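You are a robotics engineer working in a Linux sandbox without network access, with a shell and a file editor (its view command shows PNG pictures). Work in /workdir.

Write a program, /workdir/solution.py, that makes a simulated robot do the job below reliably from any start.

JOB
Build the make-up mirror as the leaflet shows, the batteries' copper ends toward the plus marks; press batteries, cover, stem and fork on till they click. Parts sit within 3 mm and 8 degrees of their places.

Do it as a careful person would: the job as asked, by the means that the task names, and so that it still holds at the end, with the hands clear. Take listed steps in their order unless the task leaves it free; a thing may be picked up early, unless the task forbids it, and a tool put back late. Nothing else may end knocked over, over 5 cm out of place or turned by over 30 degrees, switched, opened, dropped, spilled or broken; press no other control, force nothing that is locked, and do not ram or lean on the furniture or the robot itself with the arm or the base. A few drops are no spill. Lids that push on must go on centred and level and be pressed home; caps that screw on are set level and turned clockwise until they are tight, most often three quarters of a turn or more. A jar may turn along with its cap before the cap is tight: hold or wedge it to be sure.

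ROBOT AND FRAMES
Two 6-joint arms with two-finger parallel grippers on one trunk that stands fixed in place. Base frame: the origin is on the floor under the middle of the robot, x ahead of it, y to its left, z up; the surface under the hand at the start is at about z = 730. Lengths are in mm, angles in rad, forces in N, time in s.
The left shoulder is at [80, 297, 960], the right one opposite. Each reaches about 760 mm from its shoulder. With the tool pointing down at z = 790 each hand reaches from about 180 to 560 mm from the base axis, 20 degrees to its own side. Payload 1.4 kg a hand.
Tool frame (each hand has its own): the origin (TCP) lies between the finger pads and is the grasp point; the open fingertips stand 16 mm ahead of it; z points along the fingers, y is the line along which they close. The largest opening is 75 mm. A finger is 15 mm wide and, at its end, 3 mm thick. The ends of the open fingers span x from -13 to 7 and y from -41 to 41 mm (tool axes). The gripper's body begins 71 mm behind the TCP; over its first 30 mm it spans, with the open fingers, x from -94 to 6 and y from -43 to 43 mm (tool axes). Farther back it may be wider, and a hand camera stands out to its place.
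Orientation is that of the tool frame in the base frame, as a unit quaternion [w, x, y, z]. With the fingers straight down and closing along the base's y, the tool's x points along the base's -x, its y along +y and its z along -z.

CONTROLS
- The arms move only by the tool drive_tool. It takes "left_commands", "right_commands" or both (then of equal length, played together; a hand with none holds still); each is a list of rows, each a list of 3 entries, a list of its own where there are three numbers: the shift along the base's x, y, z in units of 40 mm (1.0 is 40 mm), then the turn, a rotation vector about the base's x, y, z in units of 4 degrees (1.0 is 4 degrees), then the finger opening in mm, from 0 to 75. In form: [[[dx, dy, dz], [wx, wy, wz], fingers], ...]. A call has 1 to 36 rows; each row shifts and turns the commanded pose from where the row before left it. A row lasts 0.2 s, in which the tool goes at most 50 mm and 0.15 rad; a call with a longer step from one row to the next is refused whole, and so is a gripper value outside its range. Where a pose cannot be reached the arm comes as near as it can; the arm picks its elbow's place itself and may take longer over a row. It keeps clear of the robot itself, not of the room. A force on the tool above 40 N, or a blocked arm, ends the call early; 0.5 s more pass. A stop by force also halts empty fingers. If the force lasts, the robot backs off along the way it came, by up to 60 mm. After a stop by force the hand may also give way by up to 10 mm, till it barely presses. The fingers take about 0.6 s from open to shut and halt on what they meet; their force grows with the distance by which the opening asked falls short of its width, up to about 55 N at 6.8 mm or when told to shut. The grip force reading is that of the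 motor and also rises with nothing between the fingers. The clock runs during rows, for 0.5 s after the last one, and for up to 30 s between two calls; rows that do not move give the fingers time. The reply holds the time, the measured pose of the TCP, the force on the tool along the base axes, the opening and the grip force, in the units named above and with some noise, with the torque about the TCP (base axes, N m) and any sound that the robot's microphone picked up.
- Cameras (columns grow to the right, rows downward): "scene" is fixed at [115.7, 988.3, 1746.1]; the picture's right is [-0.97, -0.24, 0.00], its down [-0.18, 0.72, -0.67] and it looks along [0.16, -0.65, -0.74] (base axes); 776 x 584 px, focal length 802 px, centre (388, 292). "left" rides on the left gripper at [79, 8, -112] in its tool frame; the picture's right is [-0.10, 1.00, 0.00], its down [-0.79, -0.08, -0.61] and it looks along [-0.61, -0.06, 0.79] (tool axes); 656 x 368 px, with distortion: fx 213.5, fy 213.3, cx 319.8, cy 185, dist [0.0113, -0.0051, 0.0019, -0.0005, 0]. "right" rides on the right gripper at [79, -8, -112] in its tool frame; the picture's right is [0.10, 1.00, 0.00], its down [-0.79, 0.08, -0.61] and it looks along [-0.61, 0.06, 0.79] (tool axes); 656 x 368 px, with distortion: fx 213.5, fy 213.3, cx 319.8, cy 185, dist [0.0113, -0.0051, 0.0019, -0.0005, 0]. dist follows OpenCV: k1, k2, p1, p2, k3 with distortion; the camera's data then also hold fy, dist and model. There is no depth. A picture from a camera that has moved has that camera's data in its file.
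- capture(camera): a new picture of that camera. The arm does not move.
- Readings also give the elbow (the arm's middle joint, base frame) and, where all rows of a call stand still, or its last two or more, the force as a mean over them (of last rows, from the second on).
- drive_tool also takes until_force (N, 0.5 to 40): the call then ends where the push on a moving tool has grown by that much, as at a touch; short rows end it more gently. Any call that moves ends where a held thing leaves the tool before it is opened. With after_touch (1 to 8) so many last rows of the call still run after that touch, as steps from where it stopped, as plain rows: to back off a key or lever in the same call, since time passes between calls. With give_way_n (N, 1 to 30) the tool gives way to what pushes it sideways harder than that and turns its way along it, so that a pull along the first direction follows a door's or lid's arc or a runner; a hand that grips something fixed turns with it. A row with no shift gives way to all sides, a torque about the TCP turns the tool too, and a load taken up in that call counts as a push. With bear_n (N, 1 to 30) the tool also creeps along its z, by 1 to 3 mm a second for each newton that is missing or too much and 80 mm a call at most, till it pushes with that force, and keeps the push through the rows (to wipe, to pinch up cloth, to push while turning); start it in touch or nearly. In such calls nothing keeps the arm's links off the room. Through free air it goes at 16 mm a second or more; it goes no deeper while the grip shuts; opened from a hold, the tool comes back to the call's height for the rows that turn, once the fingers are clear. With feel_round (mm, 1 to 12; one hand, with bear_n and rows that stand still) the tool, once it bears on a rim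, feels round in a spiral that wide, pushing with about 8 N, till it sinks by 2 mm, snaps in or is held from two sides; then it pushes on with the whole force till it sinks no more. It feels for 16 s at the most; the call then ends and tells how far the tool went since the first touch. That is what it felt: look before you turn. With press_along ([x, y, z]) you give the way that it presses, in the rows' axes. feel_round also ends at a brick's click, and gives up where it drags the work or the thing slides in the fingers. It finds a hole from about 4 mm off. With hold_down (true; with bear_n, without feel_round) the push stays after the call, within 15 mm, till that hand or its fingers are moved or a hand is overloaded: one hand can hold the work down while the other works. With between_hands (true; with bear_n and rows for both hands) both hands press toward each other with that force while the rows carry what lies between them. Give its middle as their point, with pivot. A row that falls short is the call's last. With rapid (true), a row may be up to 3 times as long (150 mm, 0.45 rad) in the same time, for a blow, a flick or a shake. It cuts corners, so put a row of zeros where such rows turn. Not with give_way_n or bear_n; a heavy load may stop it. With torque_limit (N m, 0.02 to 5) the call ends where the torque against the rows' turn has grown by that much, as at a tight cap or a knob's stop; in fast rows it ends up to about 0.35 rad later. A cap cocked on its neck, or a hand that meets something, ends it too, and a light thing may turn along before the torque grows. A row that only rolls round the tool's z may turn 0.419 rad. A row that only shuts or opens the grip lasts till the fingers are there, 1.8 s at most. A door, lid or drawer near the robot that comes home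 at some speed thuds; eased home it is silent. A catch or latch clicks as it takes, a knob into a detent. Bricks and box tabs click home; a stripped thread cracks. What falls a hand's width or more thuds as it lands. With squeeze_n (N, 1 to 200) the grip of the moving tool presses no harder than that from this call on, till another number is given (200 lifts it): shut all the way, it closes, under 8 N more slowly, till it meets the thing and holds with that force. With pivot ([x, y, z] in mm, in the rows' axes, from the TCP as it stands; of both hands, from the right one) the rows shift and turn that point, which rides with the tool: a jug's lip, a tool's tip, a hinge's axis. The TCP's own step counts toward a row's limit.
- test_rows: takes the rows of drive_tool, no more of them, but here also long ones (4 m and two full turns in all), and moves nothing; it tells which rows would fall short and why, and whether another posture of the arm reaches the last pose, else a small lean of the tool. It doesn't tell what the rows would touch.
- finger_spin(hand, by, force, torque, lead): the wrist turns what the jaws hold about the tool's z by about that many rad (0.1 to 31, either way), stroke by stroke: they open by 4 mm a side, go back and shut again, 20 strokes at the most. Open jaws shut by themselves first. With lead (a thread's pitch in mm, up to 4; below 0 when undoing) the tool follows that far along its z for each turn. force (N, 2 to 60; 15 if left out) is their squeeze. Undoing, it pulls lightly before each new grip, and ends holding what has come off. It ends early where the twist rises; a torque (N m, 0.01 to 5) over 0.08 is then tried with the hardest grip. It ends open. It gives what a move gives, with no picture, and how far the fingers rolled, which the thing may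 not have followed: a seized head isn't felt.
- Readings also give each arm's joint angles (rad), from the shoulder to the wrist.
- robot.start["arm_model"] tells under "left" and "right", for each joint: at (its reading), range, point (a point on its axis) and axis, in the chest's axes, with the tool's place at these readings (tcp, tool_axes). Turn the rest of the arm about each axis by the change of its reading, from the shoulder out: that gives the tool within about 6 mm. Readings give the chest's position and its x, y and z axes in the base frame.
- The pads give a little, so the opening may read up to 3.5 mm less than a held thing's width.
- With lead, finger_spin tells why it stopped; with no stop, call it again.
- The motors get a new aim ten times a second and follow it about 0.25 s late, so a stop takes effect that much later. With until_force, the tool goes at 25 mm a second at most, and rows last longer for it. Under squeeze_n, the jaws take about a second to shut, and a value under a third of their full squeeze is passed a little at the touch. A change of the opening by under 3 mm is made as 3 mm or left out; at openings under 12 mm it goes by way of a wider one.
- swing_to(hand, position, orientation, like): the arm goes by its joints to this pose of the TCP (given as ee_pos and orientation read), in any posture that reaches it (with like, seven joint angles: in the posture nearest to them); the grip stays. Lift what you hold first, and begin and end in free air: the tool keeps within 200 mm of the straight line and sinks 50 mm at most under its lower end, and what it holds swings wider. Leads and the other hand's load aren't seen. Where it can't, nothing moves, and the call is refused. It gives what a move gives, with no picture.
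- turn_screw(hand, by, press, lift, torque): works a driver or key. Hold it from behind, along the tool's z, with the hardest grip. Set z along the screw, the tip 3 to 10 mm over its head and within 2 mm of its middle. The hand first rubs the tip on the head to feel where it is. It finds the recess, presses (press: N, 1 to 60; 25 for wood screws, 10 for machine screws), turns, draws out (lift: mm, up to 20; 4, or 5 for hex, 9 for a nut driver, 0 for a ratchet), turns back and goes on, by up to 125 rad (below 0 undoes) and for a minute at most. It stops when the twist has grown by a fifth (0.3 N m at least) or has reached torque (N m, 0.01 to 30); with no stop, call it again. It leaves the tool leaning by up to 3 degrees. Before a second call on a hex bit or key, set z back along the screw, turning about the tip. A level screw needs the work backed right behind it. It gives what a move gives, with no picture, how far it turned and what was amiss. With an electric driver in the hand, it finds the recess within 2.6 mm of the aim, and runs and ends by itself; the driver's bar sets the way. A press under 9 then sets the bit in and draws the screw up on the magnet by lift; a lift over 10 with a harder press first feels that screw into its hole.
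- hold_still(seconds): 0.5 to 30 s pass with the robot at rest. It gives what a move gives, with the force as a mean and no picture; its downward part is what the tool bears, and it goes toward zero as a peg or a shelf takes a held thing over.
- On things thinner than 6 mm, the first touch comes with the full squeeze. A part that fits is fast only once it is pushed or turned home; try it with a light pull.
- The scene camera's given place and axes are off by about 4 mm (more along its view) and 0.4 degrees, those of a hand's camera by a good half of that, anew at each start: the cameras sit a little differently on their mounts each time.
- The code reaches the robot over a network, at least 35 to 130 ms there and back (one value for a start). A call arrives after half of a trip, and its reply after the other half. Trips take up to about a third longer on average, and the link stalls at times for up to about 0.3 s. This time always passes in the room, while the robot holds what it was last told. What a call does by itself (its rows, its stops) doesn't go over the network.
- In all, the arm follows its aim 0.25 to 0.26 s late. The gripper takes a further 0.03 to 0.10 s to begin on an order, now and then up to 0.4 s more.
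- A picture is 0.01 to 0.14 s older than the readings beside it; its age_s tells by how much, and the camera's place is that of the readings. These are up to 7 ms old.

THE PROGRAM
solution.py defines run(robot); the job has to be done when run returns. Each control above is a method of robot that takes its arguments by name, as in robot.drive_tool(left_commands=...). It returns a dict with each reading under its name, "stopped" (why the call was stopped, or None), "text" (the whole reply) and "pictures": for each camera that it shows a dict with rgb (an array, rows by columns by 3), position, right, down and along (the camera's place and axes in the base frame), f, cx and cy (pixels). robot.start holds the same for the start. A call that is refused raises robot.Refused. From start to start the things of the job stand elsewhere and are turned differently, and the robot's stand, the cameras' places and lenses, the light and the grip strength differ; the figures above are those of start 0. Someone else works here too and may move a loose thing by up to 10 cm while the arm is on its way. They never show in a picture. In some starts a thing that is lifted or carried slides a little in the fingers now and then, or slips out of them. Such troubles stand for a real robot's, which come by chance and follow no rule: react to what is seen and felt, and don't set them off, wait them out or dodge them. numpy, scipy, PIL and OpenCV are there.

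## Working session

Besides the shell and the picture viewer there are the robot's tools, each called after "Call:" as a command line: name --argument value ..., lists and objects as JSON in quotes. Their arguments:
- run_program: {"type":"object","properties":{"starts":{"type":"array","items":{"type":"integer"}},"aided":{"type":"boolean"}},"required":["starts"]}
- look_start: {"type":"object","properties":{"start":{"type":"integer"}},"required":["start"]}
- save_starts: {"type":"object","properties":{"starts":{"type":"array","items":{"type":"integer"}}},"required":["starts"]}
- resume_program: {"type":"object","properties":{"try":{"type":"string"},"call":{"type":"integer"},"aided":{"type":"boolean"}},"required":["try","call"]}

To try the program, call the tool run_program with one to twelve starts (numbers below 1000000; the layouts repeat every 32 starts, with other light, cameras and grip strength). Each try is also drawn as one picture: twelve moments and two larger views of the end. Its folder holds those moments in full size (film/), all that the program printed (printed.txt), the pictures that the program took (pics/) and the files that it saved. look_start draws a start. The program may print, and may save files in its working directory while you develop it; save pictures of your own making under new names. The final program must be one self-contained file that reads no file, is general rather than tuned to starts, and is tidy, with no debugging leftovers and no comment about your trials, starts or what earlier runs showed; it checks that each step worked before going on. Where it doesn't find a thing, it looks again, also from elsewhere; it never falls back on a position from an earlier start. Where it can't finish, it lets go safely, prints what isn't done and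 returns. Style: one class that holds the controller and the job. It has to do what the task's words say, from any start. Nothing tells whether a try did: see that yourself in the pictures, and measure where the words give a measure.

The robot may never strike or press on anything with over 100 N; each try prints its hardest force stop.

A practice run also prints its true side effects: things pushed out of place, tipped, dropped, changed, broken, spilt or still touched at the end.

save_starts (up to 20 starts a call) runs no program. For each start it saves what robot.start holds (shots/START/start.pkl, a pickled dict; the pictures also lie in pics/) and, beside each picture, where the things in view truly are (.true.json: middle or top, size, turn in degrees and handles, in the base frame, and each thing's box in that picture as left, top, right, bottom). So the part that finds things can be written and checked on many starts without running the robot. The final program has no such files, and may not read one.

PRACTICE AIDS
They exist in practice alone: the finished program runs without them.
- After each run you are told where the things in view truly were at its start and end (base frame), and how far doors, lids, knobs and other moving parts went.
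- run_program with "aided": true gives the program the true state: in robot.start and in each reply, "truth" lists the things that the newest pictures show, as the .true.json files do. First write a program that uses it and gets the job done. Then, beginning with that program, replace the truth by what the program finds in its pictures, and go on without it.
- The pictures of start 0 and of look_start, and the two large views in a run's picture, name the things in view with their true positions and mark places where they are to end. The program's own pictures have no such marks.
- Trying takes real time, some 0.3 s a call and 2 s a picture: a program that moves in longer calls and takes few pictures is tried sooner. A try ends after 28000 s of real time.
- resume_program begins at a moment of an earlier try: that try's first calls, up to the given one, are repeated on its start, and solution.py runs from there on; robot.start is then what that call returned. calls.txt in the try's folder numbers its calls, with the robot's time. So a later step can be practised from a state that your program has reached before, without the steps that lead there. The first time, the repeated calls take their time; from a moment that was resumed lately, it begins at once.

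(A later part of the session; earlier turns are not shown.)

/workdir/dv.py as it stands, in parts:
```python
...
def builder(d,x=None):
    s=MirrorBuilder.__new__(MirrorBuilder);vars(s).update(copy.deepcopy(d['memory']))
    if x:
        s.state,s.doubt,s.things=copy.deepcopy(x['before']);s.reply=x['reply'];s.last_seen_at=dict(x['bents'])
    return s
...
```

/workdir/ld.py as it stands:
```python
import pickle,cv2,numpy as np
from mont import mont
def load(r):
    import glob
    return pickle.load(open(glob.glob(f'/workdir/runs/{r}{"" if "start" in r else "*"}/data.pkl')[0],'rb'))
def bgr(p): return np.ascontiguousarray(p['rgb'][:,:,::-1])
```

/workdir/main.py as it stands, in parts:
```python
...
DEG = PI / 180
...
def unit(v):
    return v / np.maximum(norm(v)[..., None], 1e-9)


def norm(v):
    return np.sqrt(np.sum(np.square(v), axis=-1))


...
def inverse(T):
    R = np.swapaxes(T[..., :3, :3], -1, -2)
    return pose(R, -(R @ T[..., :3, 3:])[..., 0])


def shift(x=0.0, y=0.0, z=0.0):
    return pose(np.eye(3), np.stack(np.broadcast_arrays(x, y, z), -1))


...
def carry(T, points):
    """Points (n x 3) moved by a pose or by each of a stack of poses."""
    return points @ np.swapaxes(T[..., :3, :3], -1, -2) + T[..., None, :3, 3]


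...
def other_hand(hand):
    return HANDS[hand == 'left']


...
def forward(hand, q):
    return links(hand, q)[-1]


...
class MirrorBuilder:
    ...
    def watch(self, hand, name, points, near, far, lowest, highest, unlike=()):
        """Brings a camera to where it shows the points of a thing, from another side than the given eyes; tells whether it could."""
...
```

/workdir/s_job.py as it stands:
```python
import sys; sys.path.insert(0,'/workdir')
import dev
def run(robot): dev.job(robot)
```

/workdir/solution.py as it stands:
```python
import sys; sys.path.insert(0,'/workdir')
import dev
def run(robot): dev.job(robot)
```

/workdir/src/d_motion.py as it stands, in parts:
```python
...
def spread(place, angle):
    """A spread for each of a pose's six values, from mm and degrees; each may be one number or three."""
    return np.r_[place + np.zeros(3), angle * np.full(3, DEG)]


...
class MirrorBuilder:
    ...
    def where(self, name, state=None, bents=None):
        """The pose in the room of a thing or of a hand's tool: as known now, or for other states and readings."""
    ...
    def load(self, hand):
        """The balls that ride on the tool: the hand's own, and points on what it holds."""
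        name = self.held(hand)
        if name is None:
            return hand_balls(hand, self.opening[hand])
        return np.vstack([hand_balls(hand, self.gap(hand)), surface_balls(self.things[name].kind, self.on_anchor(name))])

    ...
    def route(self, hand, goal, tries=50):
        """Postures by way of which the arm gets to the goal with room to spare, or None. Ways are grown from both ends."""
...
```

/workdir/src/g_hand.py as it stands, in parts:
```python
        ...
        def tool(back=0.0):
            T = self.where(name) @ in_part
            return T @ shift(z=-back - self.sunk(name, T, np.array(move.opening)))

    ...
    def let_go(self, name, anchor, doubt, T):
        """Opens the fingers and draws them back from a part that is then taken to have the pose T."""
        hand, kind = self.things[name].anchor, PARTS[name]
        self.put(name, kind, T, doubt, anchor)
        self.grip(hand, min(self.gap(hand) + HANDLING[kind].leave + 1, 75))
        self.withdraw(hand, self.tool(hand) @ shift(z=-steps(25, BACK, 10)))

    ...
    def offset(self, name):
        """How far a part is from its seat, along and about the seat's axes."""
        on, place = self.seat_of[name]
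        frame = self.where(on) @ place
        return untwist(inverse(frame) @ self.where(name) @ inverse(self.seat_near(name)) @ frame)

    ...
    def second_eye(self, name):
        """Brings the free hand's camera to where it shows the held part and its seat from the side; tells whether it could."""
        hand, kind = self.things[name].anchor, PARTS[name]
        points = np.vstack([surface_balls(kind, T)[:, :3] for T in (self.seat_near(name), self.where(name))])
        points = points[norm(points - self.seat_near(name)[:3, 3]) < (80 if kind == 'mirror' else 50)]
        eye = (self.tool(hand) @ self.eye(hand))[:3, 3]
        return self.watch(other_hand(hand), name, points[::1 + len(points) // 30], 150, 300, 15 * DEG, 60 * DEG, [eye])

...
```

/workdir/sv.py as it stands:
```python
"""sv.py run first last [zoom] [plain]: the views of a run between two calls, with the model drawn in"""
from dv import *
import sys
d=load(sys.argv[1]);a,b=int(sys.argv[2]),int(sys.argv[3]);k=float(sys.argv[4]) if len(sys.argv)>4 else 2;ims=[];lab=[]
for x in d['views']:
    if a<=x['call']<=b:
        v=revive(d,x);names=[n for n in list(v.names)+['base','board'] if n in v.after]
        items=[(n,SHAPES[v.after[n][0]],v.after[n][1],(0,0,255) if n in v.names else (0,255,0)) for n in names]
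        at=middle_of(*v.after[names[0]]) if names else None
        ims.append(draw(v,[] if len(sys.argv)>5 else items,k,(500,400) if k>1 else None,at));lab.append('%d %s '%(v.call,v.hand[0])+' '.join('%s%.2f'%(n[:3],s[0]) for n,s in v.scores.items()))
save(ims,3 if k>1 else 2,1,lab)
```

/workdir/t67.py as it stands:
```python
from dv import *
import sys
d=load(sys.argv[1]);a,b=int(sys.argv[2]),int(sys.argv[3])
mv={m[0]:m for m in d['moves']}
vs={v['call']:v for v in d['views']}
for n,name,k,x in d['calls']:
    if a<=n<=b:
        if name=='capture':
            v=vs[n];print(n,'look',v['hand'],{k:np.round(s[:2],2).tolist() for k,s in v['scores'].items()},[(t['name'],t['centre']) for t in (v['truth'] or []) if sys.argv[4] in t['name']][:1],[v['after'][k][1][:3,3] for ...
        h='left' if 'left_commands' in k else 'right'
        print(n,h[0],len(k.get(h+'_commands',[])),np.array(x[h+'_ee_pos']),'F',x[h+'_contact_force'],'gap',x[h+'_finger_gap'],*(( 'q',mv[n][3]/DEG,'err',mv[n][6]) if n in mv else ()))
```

```bash
cd /workdir && export OMP_NUM_THREADS=1 OPENBLAS_NUM_THREADS=1; python t106.py 073; python t67.py 073_start220 310 348 'mirror' 2>&1 | cut -c1-220; python sv.py 073_start220 317 345 1
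```

```text
073_start220 slid 32.7 y [ 0.   -1.    0.02] 14:13.9/10 50:13.7/49 :13.7/50 50:13.7/50
073_start221 slid  1.4 y [-0.02  1.   -0.  ] 14:14.1/10 50:13.7/55 :13.7/55 50:13.7/55
073_start222 slid  2.1 y [ 0.02 -1.   -0.03] 14:14.0/9 50:13.6/47 :13.6/47 50:13.6/47
073_start223 slid  2.2 y [ 0.    1.   -0.03] 14:13.8/10 50:13.8/44 :13.8/43 50:13.8/44
073_start224 slid  2.4 y [ 0.01  1.   -0.01] 14:13.9/16 50:13.7/55 :13.7/55 50:13.7/55
073_start225 slid  2.3 y [0.04 1.   0.02] 14:13.8/11 50:13.4/53 :13.4/53 50:13.4/54
073_start262 slid  1.6 y [0.03 0.99 0.13] 14:14.4/11 50:13.8/47 :13.8/47 50:13.8/47
073_start308 slid 11.8 y [0.06 0.99 0.09] 14:17.2/10 :13.9/11 50:13.7/49
310 look right {'board': [0.65, 128.21], 'base': [0.56, 85.48], 'mirror': [0.5, 219.88]} [('round mirror', [527.0, -179.0, 799.0])] [array([ 526.84, -175.47,  799.48])]
311 r 9 [ 528.6 -211.5  848.1] F [-1.5, -0.8, 1.1] gap 35.9 q [ 3.45 49.32 65.28 63.44 35.59 86.55] err [1.21 0.38 0.72]
312 look right {'board': [0.61, 122.93], 'base': [0.57, 59.56], 'mirror': [0.41, 251.65]} [('round mirror', [527.0, -179.0, 799.0])] [array([ 526.83, -175.98,  799.55])]
313 r 6 [ 527.4 -197.6  827.9] F [-0.5, -0.4, 0.3] gap 35.9 q [ 5.19 50.05 68.7  58.15 35.56 84.78] err [ 0.1   1.27 -0.02]
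314 r 3 [ 527.2 -196.7  823.5] F [-1.8, 0.1, 0.5] gap 13.9
315 r 3 [ 527.2 -196.6  823.5] F [-1.2, 0.1, 0.3] gap 13.7
316 r 8 [ 528.1 -197.2  865.2] F [0.1, 0.0, -3.4] gap 13.7 q [ 5.42 48.99 62.41 66.03 35.52 84.11] err [ 0.32  0.44 -4.08]
317 look right {'board': [0.65, 122.47], 'base': [0.59, 78.71], 'mirror': [0.35, 267.35]} [('round mirror', [526.0, -180.0, 808.0])] [array([ 527.09, -176.6 ,  836.99])]
318 r 3 [ 528.  -197.1  865.2] F [0.4, -0.4, -2.8] gap 13.7
319 r 4 [ 527.7 -196.8  875.8] F [-0.1, 0.1, -2.9] gap 13.7 q [ 5.39 48.98 59.98 68.76 35.52 84.15] err [ 0.15 -0.04 -4.35]
320 look right {'board': [0.63, 123.89], 'base': [0.6, 80.88], 'mirror': [0.33, 267.56]} [('round mirror', [526.0, -180.0, 819.0])] [array([ 526.96, -177.36,  847.24])]
321 r 36 [ 245.3 -129.1 1368.9] F [0.0, -1.2, -0.9] gap 13.7
322 r 36 [ 456.4   21.6 1049.3] F [-3.8, -2.3, -4.4] gap 13.7
323 r 5 [ 460.5   26.2 1007.1] F [-0.7, -0.3, 0.4] gap 13.7 q [33.45 47.16 34.48 74.95 30.28 50.31] err [ 0.36 -0.61  2.14]
324 look right {'board': [0.67, 105.66], 'base': [0.86, 48.65], 'fork': [0.39, 174.55], 'mirror': [0.29, 257.35]} [('round mirror', [460.0, 47.0, 952.0])] [array([459.81,  47.94, 980.22])]
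325 l 20 [528.2  81.8 996. ] F [-3.0, -0.5, -0.8] gap 0.0 q [ -5.78  47.45  68.09  35.32 -69.29  59.26] err [ 1.07 -2.27 -0.6 ]
326 look left {'board': [0.74, 98.18], 'base': [0.85, 235.21], 'stem': [0.25, 44.9], 'fork': [0.38, 336.17], 'mirror': [0.26, 242.37]} [('round mirror', [460.0, 47.0, 952.0])] [array([459.76,  51.54, 973.09])]
327 r 3 [ 461.3   26.9 1008. ] F [-2.7, -2.3, -1.8] gap 13.7 q [33.72 50.96 26.73 79.62 29.48 49.31] err [0.53 2.2  4.93]
328 look right {'board': [0.66, 107.94], 'base': [0.79, 55.59], 'fork': [0.35, 135.73], 'mirror': [0.41, 278.82]} [('round mirror', [461.0, 47.0, 953.0])] [array([460.08,  47.45, 955.89])]
329 look left {'board': [0.75, 99.5], 'base': [0.86, 229.7], 'stem': [0.28, 42.77], 'fork': [0.39, 295.64], 'mirror': [0.4, 333.4]} [('round mirror', [461.0, 47.0, 953.0])] [array([459.77,  51.62, 954.85])]
330 r 4 [ 455.3   22.1 1015.4] F [1.2, 0.1, -3.5] gap 13.7 q [34.46 50.69 24.89 82.46 27.24 49.97] err [-2.3  -0.69  1.2 ]
331 r 2 [ 459.1   24.5 1014.7] F [0.7, 0.3, -2.0] gap 13.7 q [34.54 50.81 25.04 81.39 27.23 49.93] err [-1.65 -0.29 -2.2 ]
332 r 2 [ 459.3   24.5 1014.8] F [0.9, -0.8, -2.2] gap 13.7 q [34.49 50.83 25.   81.41 27.23 50.22] err [-0.54 -0.86 -2.24]
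333 r 2 [ 459.8   24.7 1015.8] F [0.1, 0.5, -2.6] gap 13.7 q [34.48 50.76 24.91 81.29 27.27 50.17] err [-0.29 -0.16 -1.06]
334 r 5 [463.1  25.1 997.2] F [-0.1, 1.2, -1.2] gap 13.7 q [34.36 52.65 25.45 80.74 27.78 50.22] err [-0.35  1.31 -2.36]
335 r 4 [462.3  24.5 991.4] F [4.1, 3.1, 0.7] gap 13.7 q [34.2  47.96 36.16 74.03 28.17 50.18] err [-0.88  0.55  4.85]
336 r 2 [461.2  26.6 996.8] F [-1.3, -1.5, -3.6] gap 13.7
337 r 3 [462.2  27.5 997.1] F [1.4, 1.1, 0.2] gap 32.5
338 r 5 [ 464.7   12.7 1020. ] F [-2.2, -0.4, -0.6] gap 32.5 q [33.04 50.06 24.9  82.17 28.17 51.58] err [2.17 0.93 3.85]
339 r 26 [ 250.8 -478.1 1042.7] F [1.3, -0.2, 0.5] gap 32.5 q [-42.81 -11.62 100.21  69.05  -0.45  -0.22] err [-1.21  0.62  0.72]
340 l 24 [ 460.5   89.  1036. ] F [-2.4, 1.3, -2.1] gap 35.9 q [-13.97  30.44  61.12  81.68 -22.85 105.32] err [ 0.79  1.37 -2.97]
341 look left {'board': [0.71, 126.68], 'base': [0.87, 122.45], 'mirror': [0.26, 158.43]} [('round mirror', [461.0, 46.0, 934.0])] [array([459.31,  51.25, 942.41])]
342 l 9 [461.3  71.9 999.8] F [2.8, -0.1, 1.3] gap 35.9 q [-16.4   29.88  70.39  71.73 -22.09 107.92] err [ 1.15  1.07 -2.39]
343 look left {'board': [0.7, 126.48], 'base': [0.88, 112.69], 'mirror': [0.25, 177.92]} [('round mirror', [461.0, 46.0, 934.0])] [array([459.36,  51.42, 942.03])]
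344 l 6 [460.2  62.5 977.6] F [0.4, -1.0, 0.5] gap 35.9 q [-17.56  30.01  75.15  66.18 -22.19 108.87] err [ 0.02  1.36 -1.18]
345 l 3 [460.9  62.3 975.3] F [0.7, 0.8, 0.8] gap 13.9
346 l 3 [460.9  62.3 975.3] F [1.0, 0.5, 1.5] gap 13.7
347 l 8 [ 460.2   64.4 1015.8] F [-2.9, 0.7, -2.8] gap 13.7 q [-17.52  30.68  65.41  75.75 -22.13 109.07] err [-1.69  0.96 -3.83]
348 look left {'board': [0.71, 141.08], 'base': [0.93, 94.6], 'mirror': [0.35, 180.05]} [('round mirror', [459.0, 47.0, 974.0])] [array([457.84,  51.5 , 977.69])]
```

View /workdir/v/a.png

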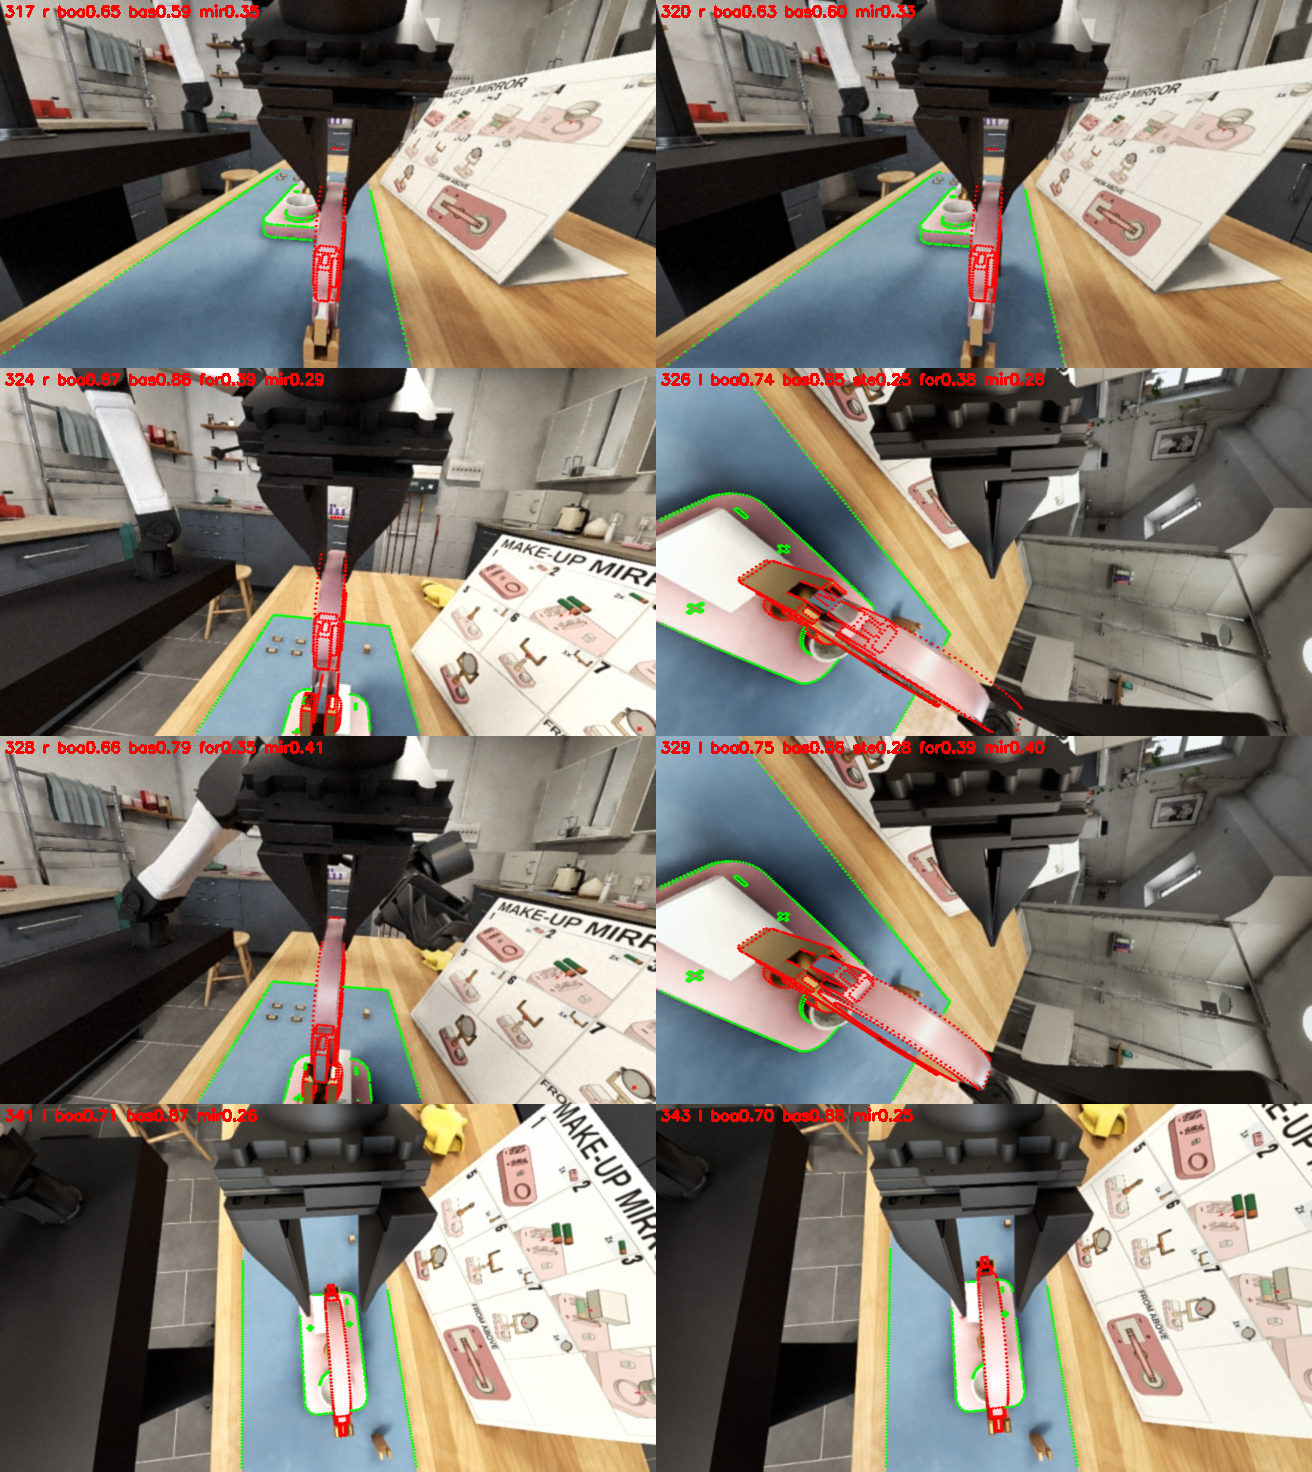

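```bash
cd /workdir && export OMP_NUM_THREADS=1 OPENBLAS_NUM_THREADS=1 && python t67.py 073_start220 129 172 'dish' 2>&1 | cut -c1-250; python - <<'EOF'
from dv import *
d=load('073_start220')
for x in d['views']:
    if 100<x['call']<226 and 'after' in x:
        t=[t for t in x['truth'] if 'base' in t['name']];u=[t for t in x['truth'] if 'dish' in t['name']]
        B=x['after']['base'][1];D=x['after']['dish'][1]
        print(x['call'],x['hand'][0],B[:3,3],round(np.arctan2(B[1,0],B[0,0])/DEG,1),t and (t[0]['centre'],{k:v for k,v in t[0].items() if k in('turn','yaw','turn_deg','tilt')}),carry(D,np.array([[0,0,12]]))[0],D[:2,2]/DEG,u and (u[0]['centre'],u[0].get('tilt')))
EOF
python sv.py 073_start220 133 156 3
```

```text
129 look right {'board': [0.71, 124.48], 'base': [0.58, 287.18], 'dish': [0.74, 148.97]} [('earring dish', [332.0, -275.0, 752.0])] [array([ 332.08, -273.25,  741.17])]
130 r 6 [ 331.1 -274.3  765.2] F [0.3, 0.0, 1.2] gap 75.0 q [  3.77  28.45 122.44  29.51  -0.19 -12.77] err [-0.59  0.22  0.04]
131 r 3 [ 330.4 -274.6  764.1] F [0.3, 0.0, 3.0] gap 56.1
132 r 5 [ 331.2 -274.7  792.2] F [0.3, 0.1, -1.6] gap 56.1 q [  3.58  24.02 121.35  34.66  -0.23 -12.8 ] err [ 0.81 -0.49 -0.68]
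133 look right {'board': [0.7, 119.44], 'base': [0.58, 286.89], 'dish': [0.59, 142.23]} [('earring dish', [333.0, -275.0, 780.0])] [array([ 332.47, -273.86,  768.93])]
134 r 26 [458.8 -17.2 823.3] F [-3.3, -1.2, -0.6] gap 54.8 q [ 30.73  55.52  58.37  66.46  -0.91 -94.82] err [-1.09  0.18 -0.3 ]
135 look right {'board': [0.7, 110.68], 'base': [0.79, 217.5], 'dish': [0.63, 141.93]} [('earring dish', [462.0, -18.0, 814.0])] [array([461.89, -15.57, 802.15])]
136 r 6 [459.6 -20.4 800.8] F [-5.2, -2.0, 0.4] gap 54.8 q [ 30.29  63.85  47.95  73.51  -0.29 -94.62] err [ 0.2  -1.48 -1.22]
137 look right {'board': [0.66, 102.5], 'base': [0.75, 217.43], 'dish': [0.66, 144.22]} [('earring dish', [461.0, -19.0, 791.0])] [array([460.71, -16.88, 779.4 ])]
138 r 3 [460.2 -19.1 794.6] F [-3.4, -2.6, 0.0] gap 54.8 q [ 30.28  66.11  45.01  74.99  -0.29 -94.55] err [ 1.39 -0.71 -0.95]
139 r 2 [458.8 -17.8 795.6] F [-1.9, -0.5, -1.8] gap 54.8 q [ 30.29  66.09  45.08  75.03   0.31 -93.87] err [-0.48  0.28 -0.01]
140 r 4 [458.  -17.1 788. ] F [-2.0, -2.1, 6.2] gap 54.8 q [ 30.36  65.97  46.75  73.42   0.14 -94.47] err [-0.79  0.16  4.42]
141 r 12 [458.2 -19.  787.6] F [-3.4, -2.1, 2.9] gap 54.8
142 r 12 [459.  -19.7 787.8] F [-0.8, -1.1, 5.1] gap 54.8
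143 r 5 [459.2 -16.  804.4] F [-0.2, 0.7, -1.9] gap 54.8 q [ 30.58  65.14  44.88  75.67  -0.29 -94.68] err [0.44 1.69 1.79]
144 look right {'board': [0.69, 102.22], 'base': [0.76, 216.11], 'dish': [0.67, 144.21]} [('earring dish', [462.0, -17.0, 793.0])] [array([460.97, -14.3 , 782.16])]
145 l 24 [564.9 110.3 852.6] F [-2.8, 1.2, 0.0] gap 0.0 q [-10.67  44.85  81.89  22.19 -44.13 -57.13] err [-3.28  0.37 -5.33]
146 look left {'board': [0.68, 103.72], 'base': [0.69, 244.56], 'dish': [0.53, 65.63]} [('earring dish', [462.0, -17.0, 794.0])] [array([460.5 , -14.76, 782.86])]
147 r 4 [462.7 -17.3 801.2] F [-0.4, 0.5, 0.3] gap 54.8 q [ 30.45  66.06  43.44  76.05  -0.64 -94.55] err [4.05 0.85 6.05]
148 r 2 [458.2 -18.6 790.3] F [-0.7, -0.2, 0.0] gap 54.8 q [ 30.52  67.48  43.41  76.16  -0.46 -94.43] err [-0.16 -0.28 -0.43]
149 r 2 [459.7 -18.3 794.7] F [3.4, 1.8, -1.1] gap 54.8 q [ 30.38  67.07  43.48  76.09  -0.35 -93.92] err [ 0.41 -0.78 -0.57]
150 r 4 [459.3 -16.6 788.6] F [2.7, 1.0, 3.8] gap 54.8 q [ 30.54  66.99  44.72  74.73  -0.53 -94.41] err [0.56 0.16 4.25]
151 r 12 [459.7 -18.9 787.6] F [-2.7, -2.3, 4.2] gap 54.8
152 r 12 [460.  -18.9 787.4] F [-0.5, -0.4, 5.2] gap 54.8
153 r 5 [457.5 -17.3 800.2] F [0.1, -0.6, -2.2] gap 54.8 q [ 30.51  66.75  42.94  77.34  -0.3  -94.83] err [-0.85 -0.27 -2.83]
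154 look right {'board': [0.69, 100.09], 'base': [0.75, 219.11], 'dish': [0.63, 143.65]} [('earring dish', [460.0, -18.0, 788.0])] [array([459.54, -15.55, 777.51])]
155 look left {'board': [0.69, 103.04], 'base': [0.71, 229.53], 'dish': [0.45, 66.04]} [('earring dish', [460.0, -18.0, 788.0])] [array([459.46, -15.4 , 777.43])]
156 r 2 [458.9 -19.9 795.7] F [2.1, 1.5, -0.8] gap 54.8 q [ 30.43  66.69  43.74  76.4   -0.57 -94.84] err [ 0.37 -1.05  0.08]
157 r 4 [457.3 -17.9 788.4] F [-2.2, -2.5, 3.0] gap 54.8 q [ 30.55  67.32  44.03  75.74  -0.62 -94.83] err [-0.57 -0.55  4.9 ]
158 r 12 [458.3 -19.5 788.3] F [-1.1, -0.2, 4.2] gap 54.8
159 r 12 [458.4 -19.3 788.2] F [-1.6, -2.3, 5.6] gap 54.8
160 r 5 [460.6 -18.2 801.3] F [1.9, 1.1, -1.3] gap 54.8 q [ 30.57  67.47  41.19  78.09  -0.55 -94.67] err [ 1.62  0.84 -1.47]
161 look right {'board': [0.7, 100.15], 'base': [0.77, 218.67], 'dish': [0.64, 144.18]} [('earring dish', [463.0, -18.0, 790.0])] [array([462.09, -14.62, 778.92])]
162 look left {'board': [0.68, 102.3], 'base': [0.71, 231.55], 'dish': [0.48, 66.72]} [('earring dish', [463.0, -17.0, 791.0])] [array([462.34, -14.46, 779.63])]
163 r 3 [455.8 -18.2 789.4] F [-1.5, -1.3, 1.9] gap 54.8 q [ 30.95  68.73  41.06  78.17  -1.42 -94.83] err [-1.61 -0.03 -4.93]
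164 r 2 [457.8 -20.4 790.7] F [0.5, 1.2, -1.4] gap 54.8 q [ 30.93  68.72  41.    78.14  -1.85 -94.78] err [-0.74 -0.57 -3.44]
165 r 2 [459.1 -19.2 794.7] F [3.5, 1.8, -0.7] gap 54.8 q [ 30.93  68.13  41.13  77.97  -1.79 -94.79] err [0.28 0.39 0.45]
166 r 4 [458.9 -18.6 788.6] F [3.7, 1.1, 7.3] gap 54.8 q [ 30.74  67.97  42.53  76.56  -1.19 -94.78] err [0.96 0.15 6.36]
167 r 12 [458.7 -19.8 788.5] F [-1.1, -0.8, 6.8] gap 54.8
168 r 12 [459.5 -20.1 788.2] F [2.2, 0.9, 8.4] gap 54.8
169 r 4 [456.8 -19.4 799.8] F [0.9, 0.6, -0.5] gap 54.8 q [ 30.85  67.51  41.25  78.73  -1.74 -94.73] err [-0.32 -2.22 -1.69]
170 look right {'board': [0.67, 97.86], 'base': [0.73, 219.92], 'dish': [0.59, 144.18]} [('earring dish', [459.0, -20.0, 788.0])] [array([458.98, -17.05, 778.02])]
171 l 28 [327.9  24.9 784.1] F [-0.3, -0.4, 0.8] gap 0.0 q [-44.27  22.3  140.24 -19.48 -13.77 -63.16] err [-0.73  4.16 -1.53]
172 look left {'board': [0.73, 79.61], 'base': [0.46, 226.91], 'dish': [0.49, 131.33]} [('earring dish', [459.0, -20.0, 788.0])] [array([457.98, -16.42, 776.58])]
102 l [460.01  48.31 740.  ] -89.6 ([460.0, 46.0, 758.0], {'yaw': -90.0, 'tilt': 0}) [ 332.66 -272.38  754.4 ] [-0.1 -0.2] ([332.0, -274.0, 752.0], 0)
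104 l [460.05  48.28 740.  ] -89.6 ([460.0, 46.0, 758.0], {'yaw': -90.0, 'tilt': 0}) [ 332.65 -272.34  754.4 ] [-0.1 -0.2] ([332.0, -274.0, 752.0], 0)
111 l [460.15  48.17 740.  ] -89.6 ([460.0, 46.0, 758.0], {'yaw': -90.0, 'tilt': 0}) [ 332.65 -272.34  754.4 ] [-0.1 -0.2] ([332.0, -275.0, 752.0], 0)
113 r [459.73  48.1  740.  ] -89.6 ([460.0, 46.0, 758.0], {'yaw': -90.0, 'tilt': 0}) [ 332.   -272.62  754.4 ] [-0.1 -0.2] ([332.0, -275.0, 752.0], 0)
127 r [459.71  47.92 740.  ] -89.6 ([460.0, 46.0, 758.0], {'yaw': -90.0, 'tilt': 0}) [ 332.2  -273.13  753.42] [-0.37 -0.07] ([332.0, -275.0, 752.0], 0)
129 r [459.71  47.78 740.  ] -89.6 ([460.0, 46.0, 758.0], {'yaw': -90.0, 'tilt': 0}) [ 332.11 -273.2   753.17] [0.14 0.24] ([332.0, -275.0, 752.0], 0)
133 r [459.7   47.68 740.  ] -89.6 ([460.0, 46.0, 758.0], {'yaw': -90.0, 'tilt': 0}) [ 332.67 -273.87  780.93] [ 0.93 -0.03] ([333.0, -275.0, 780.0], 0)
135 r [459.77  47.77 740.  ] -89.6 ([460.0, 46.0, 758.0], {'yaw': -90.0, 'tilt': 0}) [460.9  -15.96 814.11] [-4.73 -1.88] ([462.0, -18.0, 814.0], 7)
137 r [459.85  47.84 740.  ] -89.6 ([460.0, 46.0, 758.0], {'yaw': -90.0, 'tilt': 0}) [460.58 -16.96 791.4 ] [-0.63 -0.42] ([461.0, -19.0, 791.0], 2)
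144 r [459.81  47.89 740.  ] -89.6 ([460.0, 46.0, 758.0], {'yaw': -90.0, 'tilt': 0}) [460.86 -14.43 794.16] [-0.5 -0.6] ([462.0, -17.0, 793.0], 2)
146 l [459.55  48.1  740.  ] -89.5 ([460.0, 46.0, 758.0], {'yaw': -90.0, 'tilt': 0}) [460.41 -14.88 794.86] [-0.42 -0.54] ([462.0, -17.0, 794.0], 2)
154 r [459.67  48.15 740.  ] -89.6 ([460.0, 46.0, 758.0], {'yaw': -90.0, 'tilt': 0}) [459.59 -15.56 789.51] [ 0.24 -0.07] ([460.0, -18.0, 788.0], 1)
155 l [459.52  48.29 740.  ] -89.5 ([460.0, 46.0, 758.0], {'yaw': -90.0, 'tilt': 0}) [459.51 -15.45 789.43] [ 0.25 -0.23] ([460.0, -18.0, 788.0], 1)
161 r [459.52  48.42 740.  ] -89.5 ([460.0, 46.0, 758.0], {'yaw': -90.0, 'tilt': 0}) [462.04 -14.64 790.92] [-0.26 -0.12] ([463.0, -18.0, 790.0], 1)
162 l [459.52  48.49 740.  ] -89.5 ([460.0, 46.0, 758.0], {'yaw': -90.0, 'tilt': 0}) [462.36 -14.75 791.63] [ 0.1  -1.37] ([463.0, -17.0, 791.0], 1)
170 r [459.89  48.41 740.  ] -89.5 ([460.0, 46.0, 758.0], {'yaw': -90.0, 'tilt': 0}) [458.91 -16.89 790.02] [-0.29  0.73] ([459.0, -20.0, 788.0], 2)
172 l [459.94  48.34 740.  ] -89.5 ([460.0, 46.0, 758.0], {'yaw': -90.0, 'tilt': 0}) [457.9  -16.19 788.58] [-0.41  1.07] ([459.0, -20.0, 788.0], 2)
179 r [459.98  48.2  740.  ] -89.6 ([460.0, 46.0, 758.0], {'yaw': -90.0, 'tilt': 0}) [462.5  -17.5  790.27] [-0.52  0.48] ([463.0, -20.0, 790.0], 2)
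180 l [460.1   48.17 740.  ] -89.6 ([460.0, 46.0, 758.0], {'yaw': -90.0, 'tilt': 0}) [462.56 -17.03 790.94] [-0.44  0.07] ([463.0, -19.0, 791.0], 2)
186 r [459.99  48.37 740.  ] -89.6 ([460.0, 46.0, 758.0], {'yaw': -90.0, 'tilt': 0}) [460.73 -18.03 788.35] [0.25 0.5 ] ([461.0, -21.0, 787.0], 1)
187 l [459.96  48.26 740.  ] -89.6 ([460.0, 46.0, 758.0], {'yaw': -90.0, 'tilt': 0}) [460.74 -18.38 787.69] [0.13 0.68] ([461.0, -21.0, 787.0], 1)
196 r [459.95  48.43 740.  ] -89.6 ([460.0, 46.0, 758.0], {'yaw': -90.0, 'tilt': 0}) [ 327.3  -272.01  786.3 ] [ 0.99 -0.28] ([327.0, -274.0, 785.0], 1)
201 r [460.01  48.49 740.  ] -89.6 ([460.0, 46.0, 758.0], {'yaw': -90.0, 'tilt': 0}) [ 331.46 -273.84  752.32] [-0.67  0.26] ([330.0, -276.0, 752.0], 0)
203 r [460.01  48.59 740.  ] -89.6 ([460.0, 46.0, 758.0], {'yaw': -90.0, 'tilt': 0}) [ 331.46 -273.37  752.51] [-0.54  0.25] ([330.0, -276.0, 752.0], 0)
205 r [459.99  48.55 740.  ] -89.6 ([460.0, 46.0, 758.0], {'yaw': -90.0, 'tilt': 0}) [ 331.37 -273.44  752.84] [-0.12  0.47] ([330.0, -276.0, 752.0], 0)
209 r [460.    48.63 740.  ] -89.5 ([460.0, 46.0, 758.0], {'yaw': -90.0, 'tilt': 0}) [ 330.5  -271.56  781.38] [0.46 0.65] ([330.0, -274.0, 780.0], 0)
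211 r [460.29  49.07 740.  ] -89.5 ([460.0, 46.0, 758.0], {'yaw': -90.0, 'tilt': 0}) [460.13 -16.6  811.74] [-0.26 -0.13] ([460.0, -20.0, 810.0], 1)
213 r [460.39  48.99 740.  ] -89.5 ([460.0, 46.0, 758.0], {'yaw': -90.0, 'tilt': 0}) [459.82 -17.17 789.96] [0.41 0.06] ([460.0, -21.0, 788.0], 1)
223 r [460.24  48.91 740.  ] -89.6 ([460.0, 46.0, 758.0], {'yaw': -90.0, 'tilt': 0}) [460.58 -14.46 775.04] [ 0.09 -0.1 ] ([461.0, -18.0, 774.0], 0)
225 r [460.24  48.85 740.  ] -89.6 ([460.0, 46.0, 758.0], {'yaw': -90.0, 'tilt': 0}) [461.05 -15.04 774.56] [-0.01 -0.03] ([461.0, -18.0, 774.0], 0)
```

View /workdir/v/a.png

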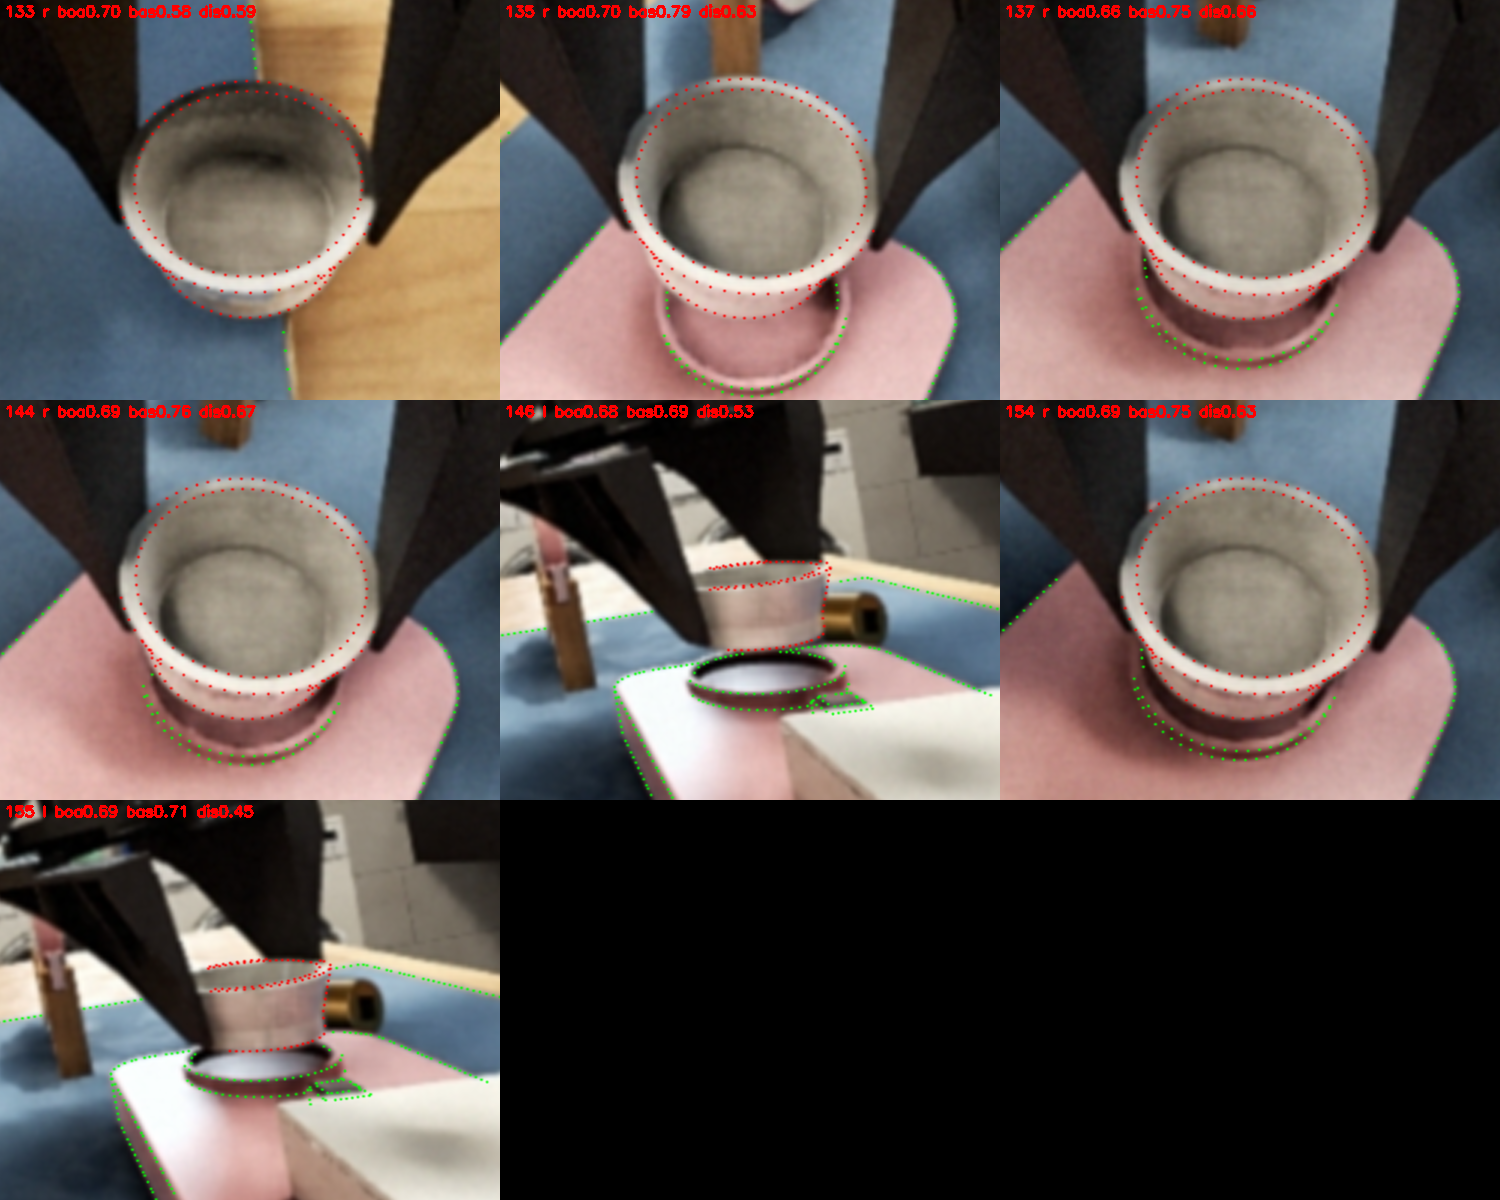

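```bash
cd /workdir && export OMP_NUM_THREADS=1 OPENBLAS_NUM_THREADS=1; python t67.py 073_start220 207 222 'dish' 2>&1 | cut -c1-220; python - <<'EOF'
from dv import *
d=load('073_start220')
for x in d['views']:
    if x['call'] in (137,154,186,213):
        s=builder(d,x);D=x['after']['dish'][1];T=s.where('right',None,x['bents']);g=x['gaps']['right']/2
        print(x['call'],carry(inverse(D)@T,np.array([[x_,y,16] for x_ in(-3,7) for y in(-g,g)]))[:,2], (inverse(T)@D@shift(z=22))[:3,3])
EOF
grep -n "def let_go" -A7 src/g_hand.py; grep -n "def second_eye" -A8 src/g_hand.py
```

```text
207 r 3 [ 327.4 -274.   763.1] F [0.1, -0.4, 3.2] gap 55.9
208 r 6 [ 327.3 -274.4  791.6] F [-0.5, 0.3, -1.1] gap 55.9 q [  8.3   23.68 122.02  34.42  -0.51  12.53] err [-0.15  0.34 -0.16]
209 look right {'board': [0.68, 138.51], 'base': [0.64, 131.97], 'dish': [0.65, 142.27]} [('earring dish', [330.0, -274.0, 780.0])] [array([ 330.4 , -271.7 ,  769.38])]
210 r 34 [458.1 -18.2 822.2] F [-3.1, -2.5, -1.0] gap 55.9 q [ 30.47  55.13  59.33  65.45  -0.44 -95.11] err [-0.11 -1.64 -0.29]
211 look right {'board': [0.68, 108.91], 'base': [0.78, 213.54], 'dish': [0.68, 142.23]} [('earring dish', [460.0, -20.0, 810.0])] [array([460.18, -16.57, 799.74])]
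212 r 5 [459.6 -20.2 800.5] F [-0.3, -0.2, 0.1] gap 55.9 q [ 30.27  57.37  60.19  63.24  -0.29 -95.31] err [-0.41 -3.42 -1.97]
213 look right {'board': [0.69, 109.3], 'base': [0.76, 216.62], 'dish': [0.67, 142.25]} [('earring dish', [460.0, -21.0, 788.0])] [array([459.74, -17.18, 777.96])]
214 r 3 [459.2 -18.6 794.7] F [-3.2, -1.7, 0.7] gap 55.9 q [ 30.62  58.12  60.14  62.62  -0.52 -95.21] err [-1.29 -0.99 -1.97]
215 r 2 [461.  -19.5 796.2] F [0.1, 0.5, -1.0] gap 55.9 q [ 30.56  58.11  60.14  62.53  -0.56 -95.72] err [-0.39 -0.97 -3.72]
216 r 2 [461.9 -17.8 795.9] F [-0.2, -0.1, -0.6] gap 55.9 q [ 30.59  58.08  60.11  62.29  -0.3  -96.65] err [1.26 0.33 0.19]
217 r 4 [459.8 -17.5 786.5] F [-1.8, -1.8, 1.8] gap 55.4 q [ 30.54  58.55  61.34  60.52   0.36 -95.15] err [-1.23  1.16  1.54]
218 r 3 [460.6 -18.4 785.3] F [0.9, 0.0, 3.6] gap 55.4 q [ 30.51  58.51  61.59  60.18   0.15 -95.08] err [-0.68  0.52  4.17]
219 r 2 [460.5 -17.6 786.4] F [0.8, 0.7, 2.1] gap 55.4
220 r 3 [460.7 -17.8 786.4] F [1.2, 1.1, -0.4] gap 70.3
221 r 8 [460.2 -18.2 831. ] F [0.6, -0.2, -1.1] gap 70.3 q [ 30.55  55.35  57.38  67.3    0.2  -95.13] err [-0.57  0.35 -1.06]
222 r 14 [478.6  -7.6 844.9] F [2.8, 3.1, -0.9] gap 31.7 q [ 44.9   39.62  90.16  26.63 -43.95 -89.57] err [-0.93 -0.64 -1.16]
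137 [8.82 3.07 8.68 2.93] [-0.66  0.56 -0.24]
154 [8.92 2.45 8.74 2.27] [-0.74  0.99 -0.59]
186 [8.95 1.32 8.82 1.19] [-0.41  0.68 -1.16]
213 [7.89 7.52 7.8  7.43] [-0.26  0.02  1.68]
130:    def let_go(self, name, anchor, doubt, T):
131-        """Opens the fingers and draws them back from a part that is then taken to have the pose T."""
132-        hand, kind = self.things[name].anchor, PARTS[name]
133-        self.put(name, kind, T, doubt, anchor)
134-        self.grip(hand, min(self.gap(hand) + HANDLING[kind].leave + 1, 75))
135-        self.withdraw(hand, self.tool(hand) @ shift(z=-steps(25, BACK, 10)))
136-
137-    def holding_at(self, name, T):
174:    def second_eye(self, name):
175-        """Brings the free hand's camera to where it shows the held part and its seat from the side; tells whether it could."""
176-        hand, kind = self.things[name].anchor, PARTS[name]
177-        points = np.vstack([surface_balls(kind, T)[:, :3] for T in (self.seat_near(name), self.where(name))])
178-        points = points[norm(points - self.seat_near(name)[:3, 3]) < (80 if kind == 'mirror' else 50)]
179-        eye = (self.tool(hand) @ self.eye(hand))[:3, 3]
180-        return self.watch(other_hand(hand), name, points[::1 + len(points) // 30], 150, 300, 15 * DEG, 60 * DEG, [eye])
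181-
182-    def jiggle(self, name, force):
```

```bash
cd /workdir && export OMP_NUM_THREADS=1 OPENBLAS_NUM_THREADS=1 && ./ed <<'EOF'
@@ src/g_hand.py
<<<<
        eye = (self.tool(hand) @ self.eye(hand))[:3, 3]
        return self.watch(other_hand(hand), name, points[::1 + len(points) // 30], 150, 300, 15 * DEG, 60 * DEG, [eye])
====
        eye = self.where(name) @ shift(1000) if kind == 'mirror' else self.tool(hand) @ self.eye(hand)
        unlike = [eye[:3, 3]] * (3 if kind == 'mirror' else 1)
        return self.watch(other_hand(hand), name, points[::1 + len(points) // 30], 150, 300, 15 * DEG, 60 * DEG, unlike)
>>>>
<<<<
        self.let_go(name, self.seat_of[name][0], spread(1, 1.5), self.where(name))
====
        sinks = max(self.offset(name)[2] - how.rests, 0)
        self.let_go(name, self.seat_of[name][0], spread((1, 1, 1 + sinks / 2), 1.5), shift(z=-sinks) @ self.where(name))
>>>>
EOF
python - <<'EOF'
from dv import *
# how face-on the mirror's side view was, and would be now
for run in sorted(glob.glob('runs/07[13]*')+glob.glob('runs/069*')):
    d=load(run[5:])
    for i,x in enumerate(d['views']):
        if 'after' in x and 'mirror' in x['before'][2] and x['before'][2]['mirror'].anchor==other_hand(x['hand']):
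            M=x['after']['mirror'][1];old=unit((inverse(M)@x['cam'])[:3,3]);p=d['views'][i-1]
            s=builder(d,p);s.bent=lambda h:p['bents'][h];s.lost=set();got=[]
            def reach(h,q,o,t):
                if s.route(h,q,t): got.append((inverse(M)@forward(h,q)@s.eye(h))[:3,3]);return True
            s.reach=reach;s.second_eye('mirror')
            print(run[5:],old,got and (unit(got[0]),round(norm(got[0]))));break
EOF
```

```text
069_start202 [-0.17 -0.97  0.17] (array([-0.1 , -0.91,  0.39]), 169)
069_start203 [-0.54 -0.78  0.33] (array([-0.18, -0.96,  0.22]), 198)
069_start205 [-0.21 -0.93  0.3 ] (array([-0.17, -0.9 ,  0.4 ]), 197)
069_start206 [-0.53 -0.63  0.57] (array([-0.12, -0.98,  0.18]), 165)
069_start230 [-0.43 -0.89  0.12] (array([-0.13, -0.84,  0.52]), 162)
069_start248 [-0.69 -0.71  0.09] (array([-0.  , -0.98,  0.19]), 242)
069_start250 [-0.32 -0.79  0.52] (array([ 0.01, -0.82,  0.57]), 172)
071_start209 [-0.24 -0.96  0.16] (array([-0.18, -0.97,  0.15]), 190)
071_start211 [-0.73 -0.19  0.66] (array([-0.05, -0.75,  0.66]), 144)
071_start213 [-0.75 -0.65  0.12] (array([ 0.07, -0.97,  0.21]), 201)
071_start214 [-0.64 -0.38  0.66] (array([-0.02, -0.92,  0.39]), 197)
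071_start215 [-0.81 -0.52  0.28] (array([-0.24, -0.81,  0.54]), 154)
071_start217 [-0.62 -0.73  0.28] (array([-0.02, -0.97,  0.22]), 185)
071_start219 [-0.54 -0.7   0.46] (array([-0.04, -0.72,  0.69]), 162)
071_start276 [-0.45 -0.89  0.09] (array([-0.11, -0.93,  0.34]), 159)
073_start220 [-0.84 -0.05  0.54] (array([-0.01, -0.89,  0.46]), 169)
073_start221 [-0.87 -0.46  0.17] (array([-0.05, -0.98,  0.18]), 197)
073_start222 [-0.73 -0.53  0.42] (array([-0.09, -0.8 ,  0.59]), 165)
073_start223 [ 0.41 -0.84  0.35] (array([ 0.06, -0.91,  0.42]), 182)
073_start224 [ 0.47 -0.56  0.68] (array([ 0.02, -0.98,  0.21]), 185)
073_start225 [-0.9   0.39  0.18] (array([-0.11, -0.89,  0.44]), 145)
073_start262 [-0.91 -0.4   0.14] (array([-0.04, -0.98,  0.19]), 166)
073_start308 [-0.35 -0.93  0.09] (array([-0.05, -0.98,  0.2 ]), 175)
```

```bash
cd /workdir && export OMP_NUM_THREADS=1 OPENBLAS_NUM_THREADS=1 && ./ed <<'EOF'
@@ src/g_hand.py
<<<<
        eye = self.where(name) @ shift(1000) if kind == 'mirror' else self.tool(hand) @ self.eye(hand)
        unlike = [eye[:3, 3]] * (3 if kind == 'mirror' else 1)
====
        edge_on = carry(self.where(name), np.array([[1000, 0, 0], [-1000, 0, 0]]))
        unlike = edge_on if kind == 'mirror' else [(self.tool(hand) @ self.eye(hand))[:3, 3]]
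>>>>
EOF
cp s_job.py solution.py; python -c "import main"
```

```text
(no output)
```

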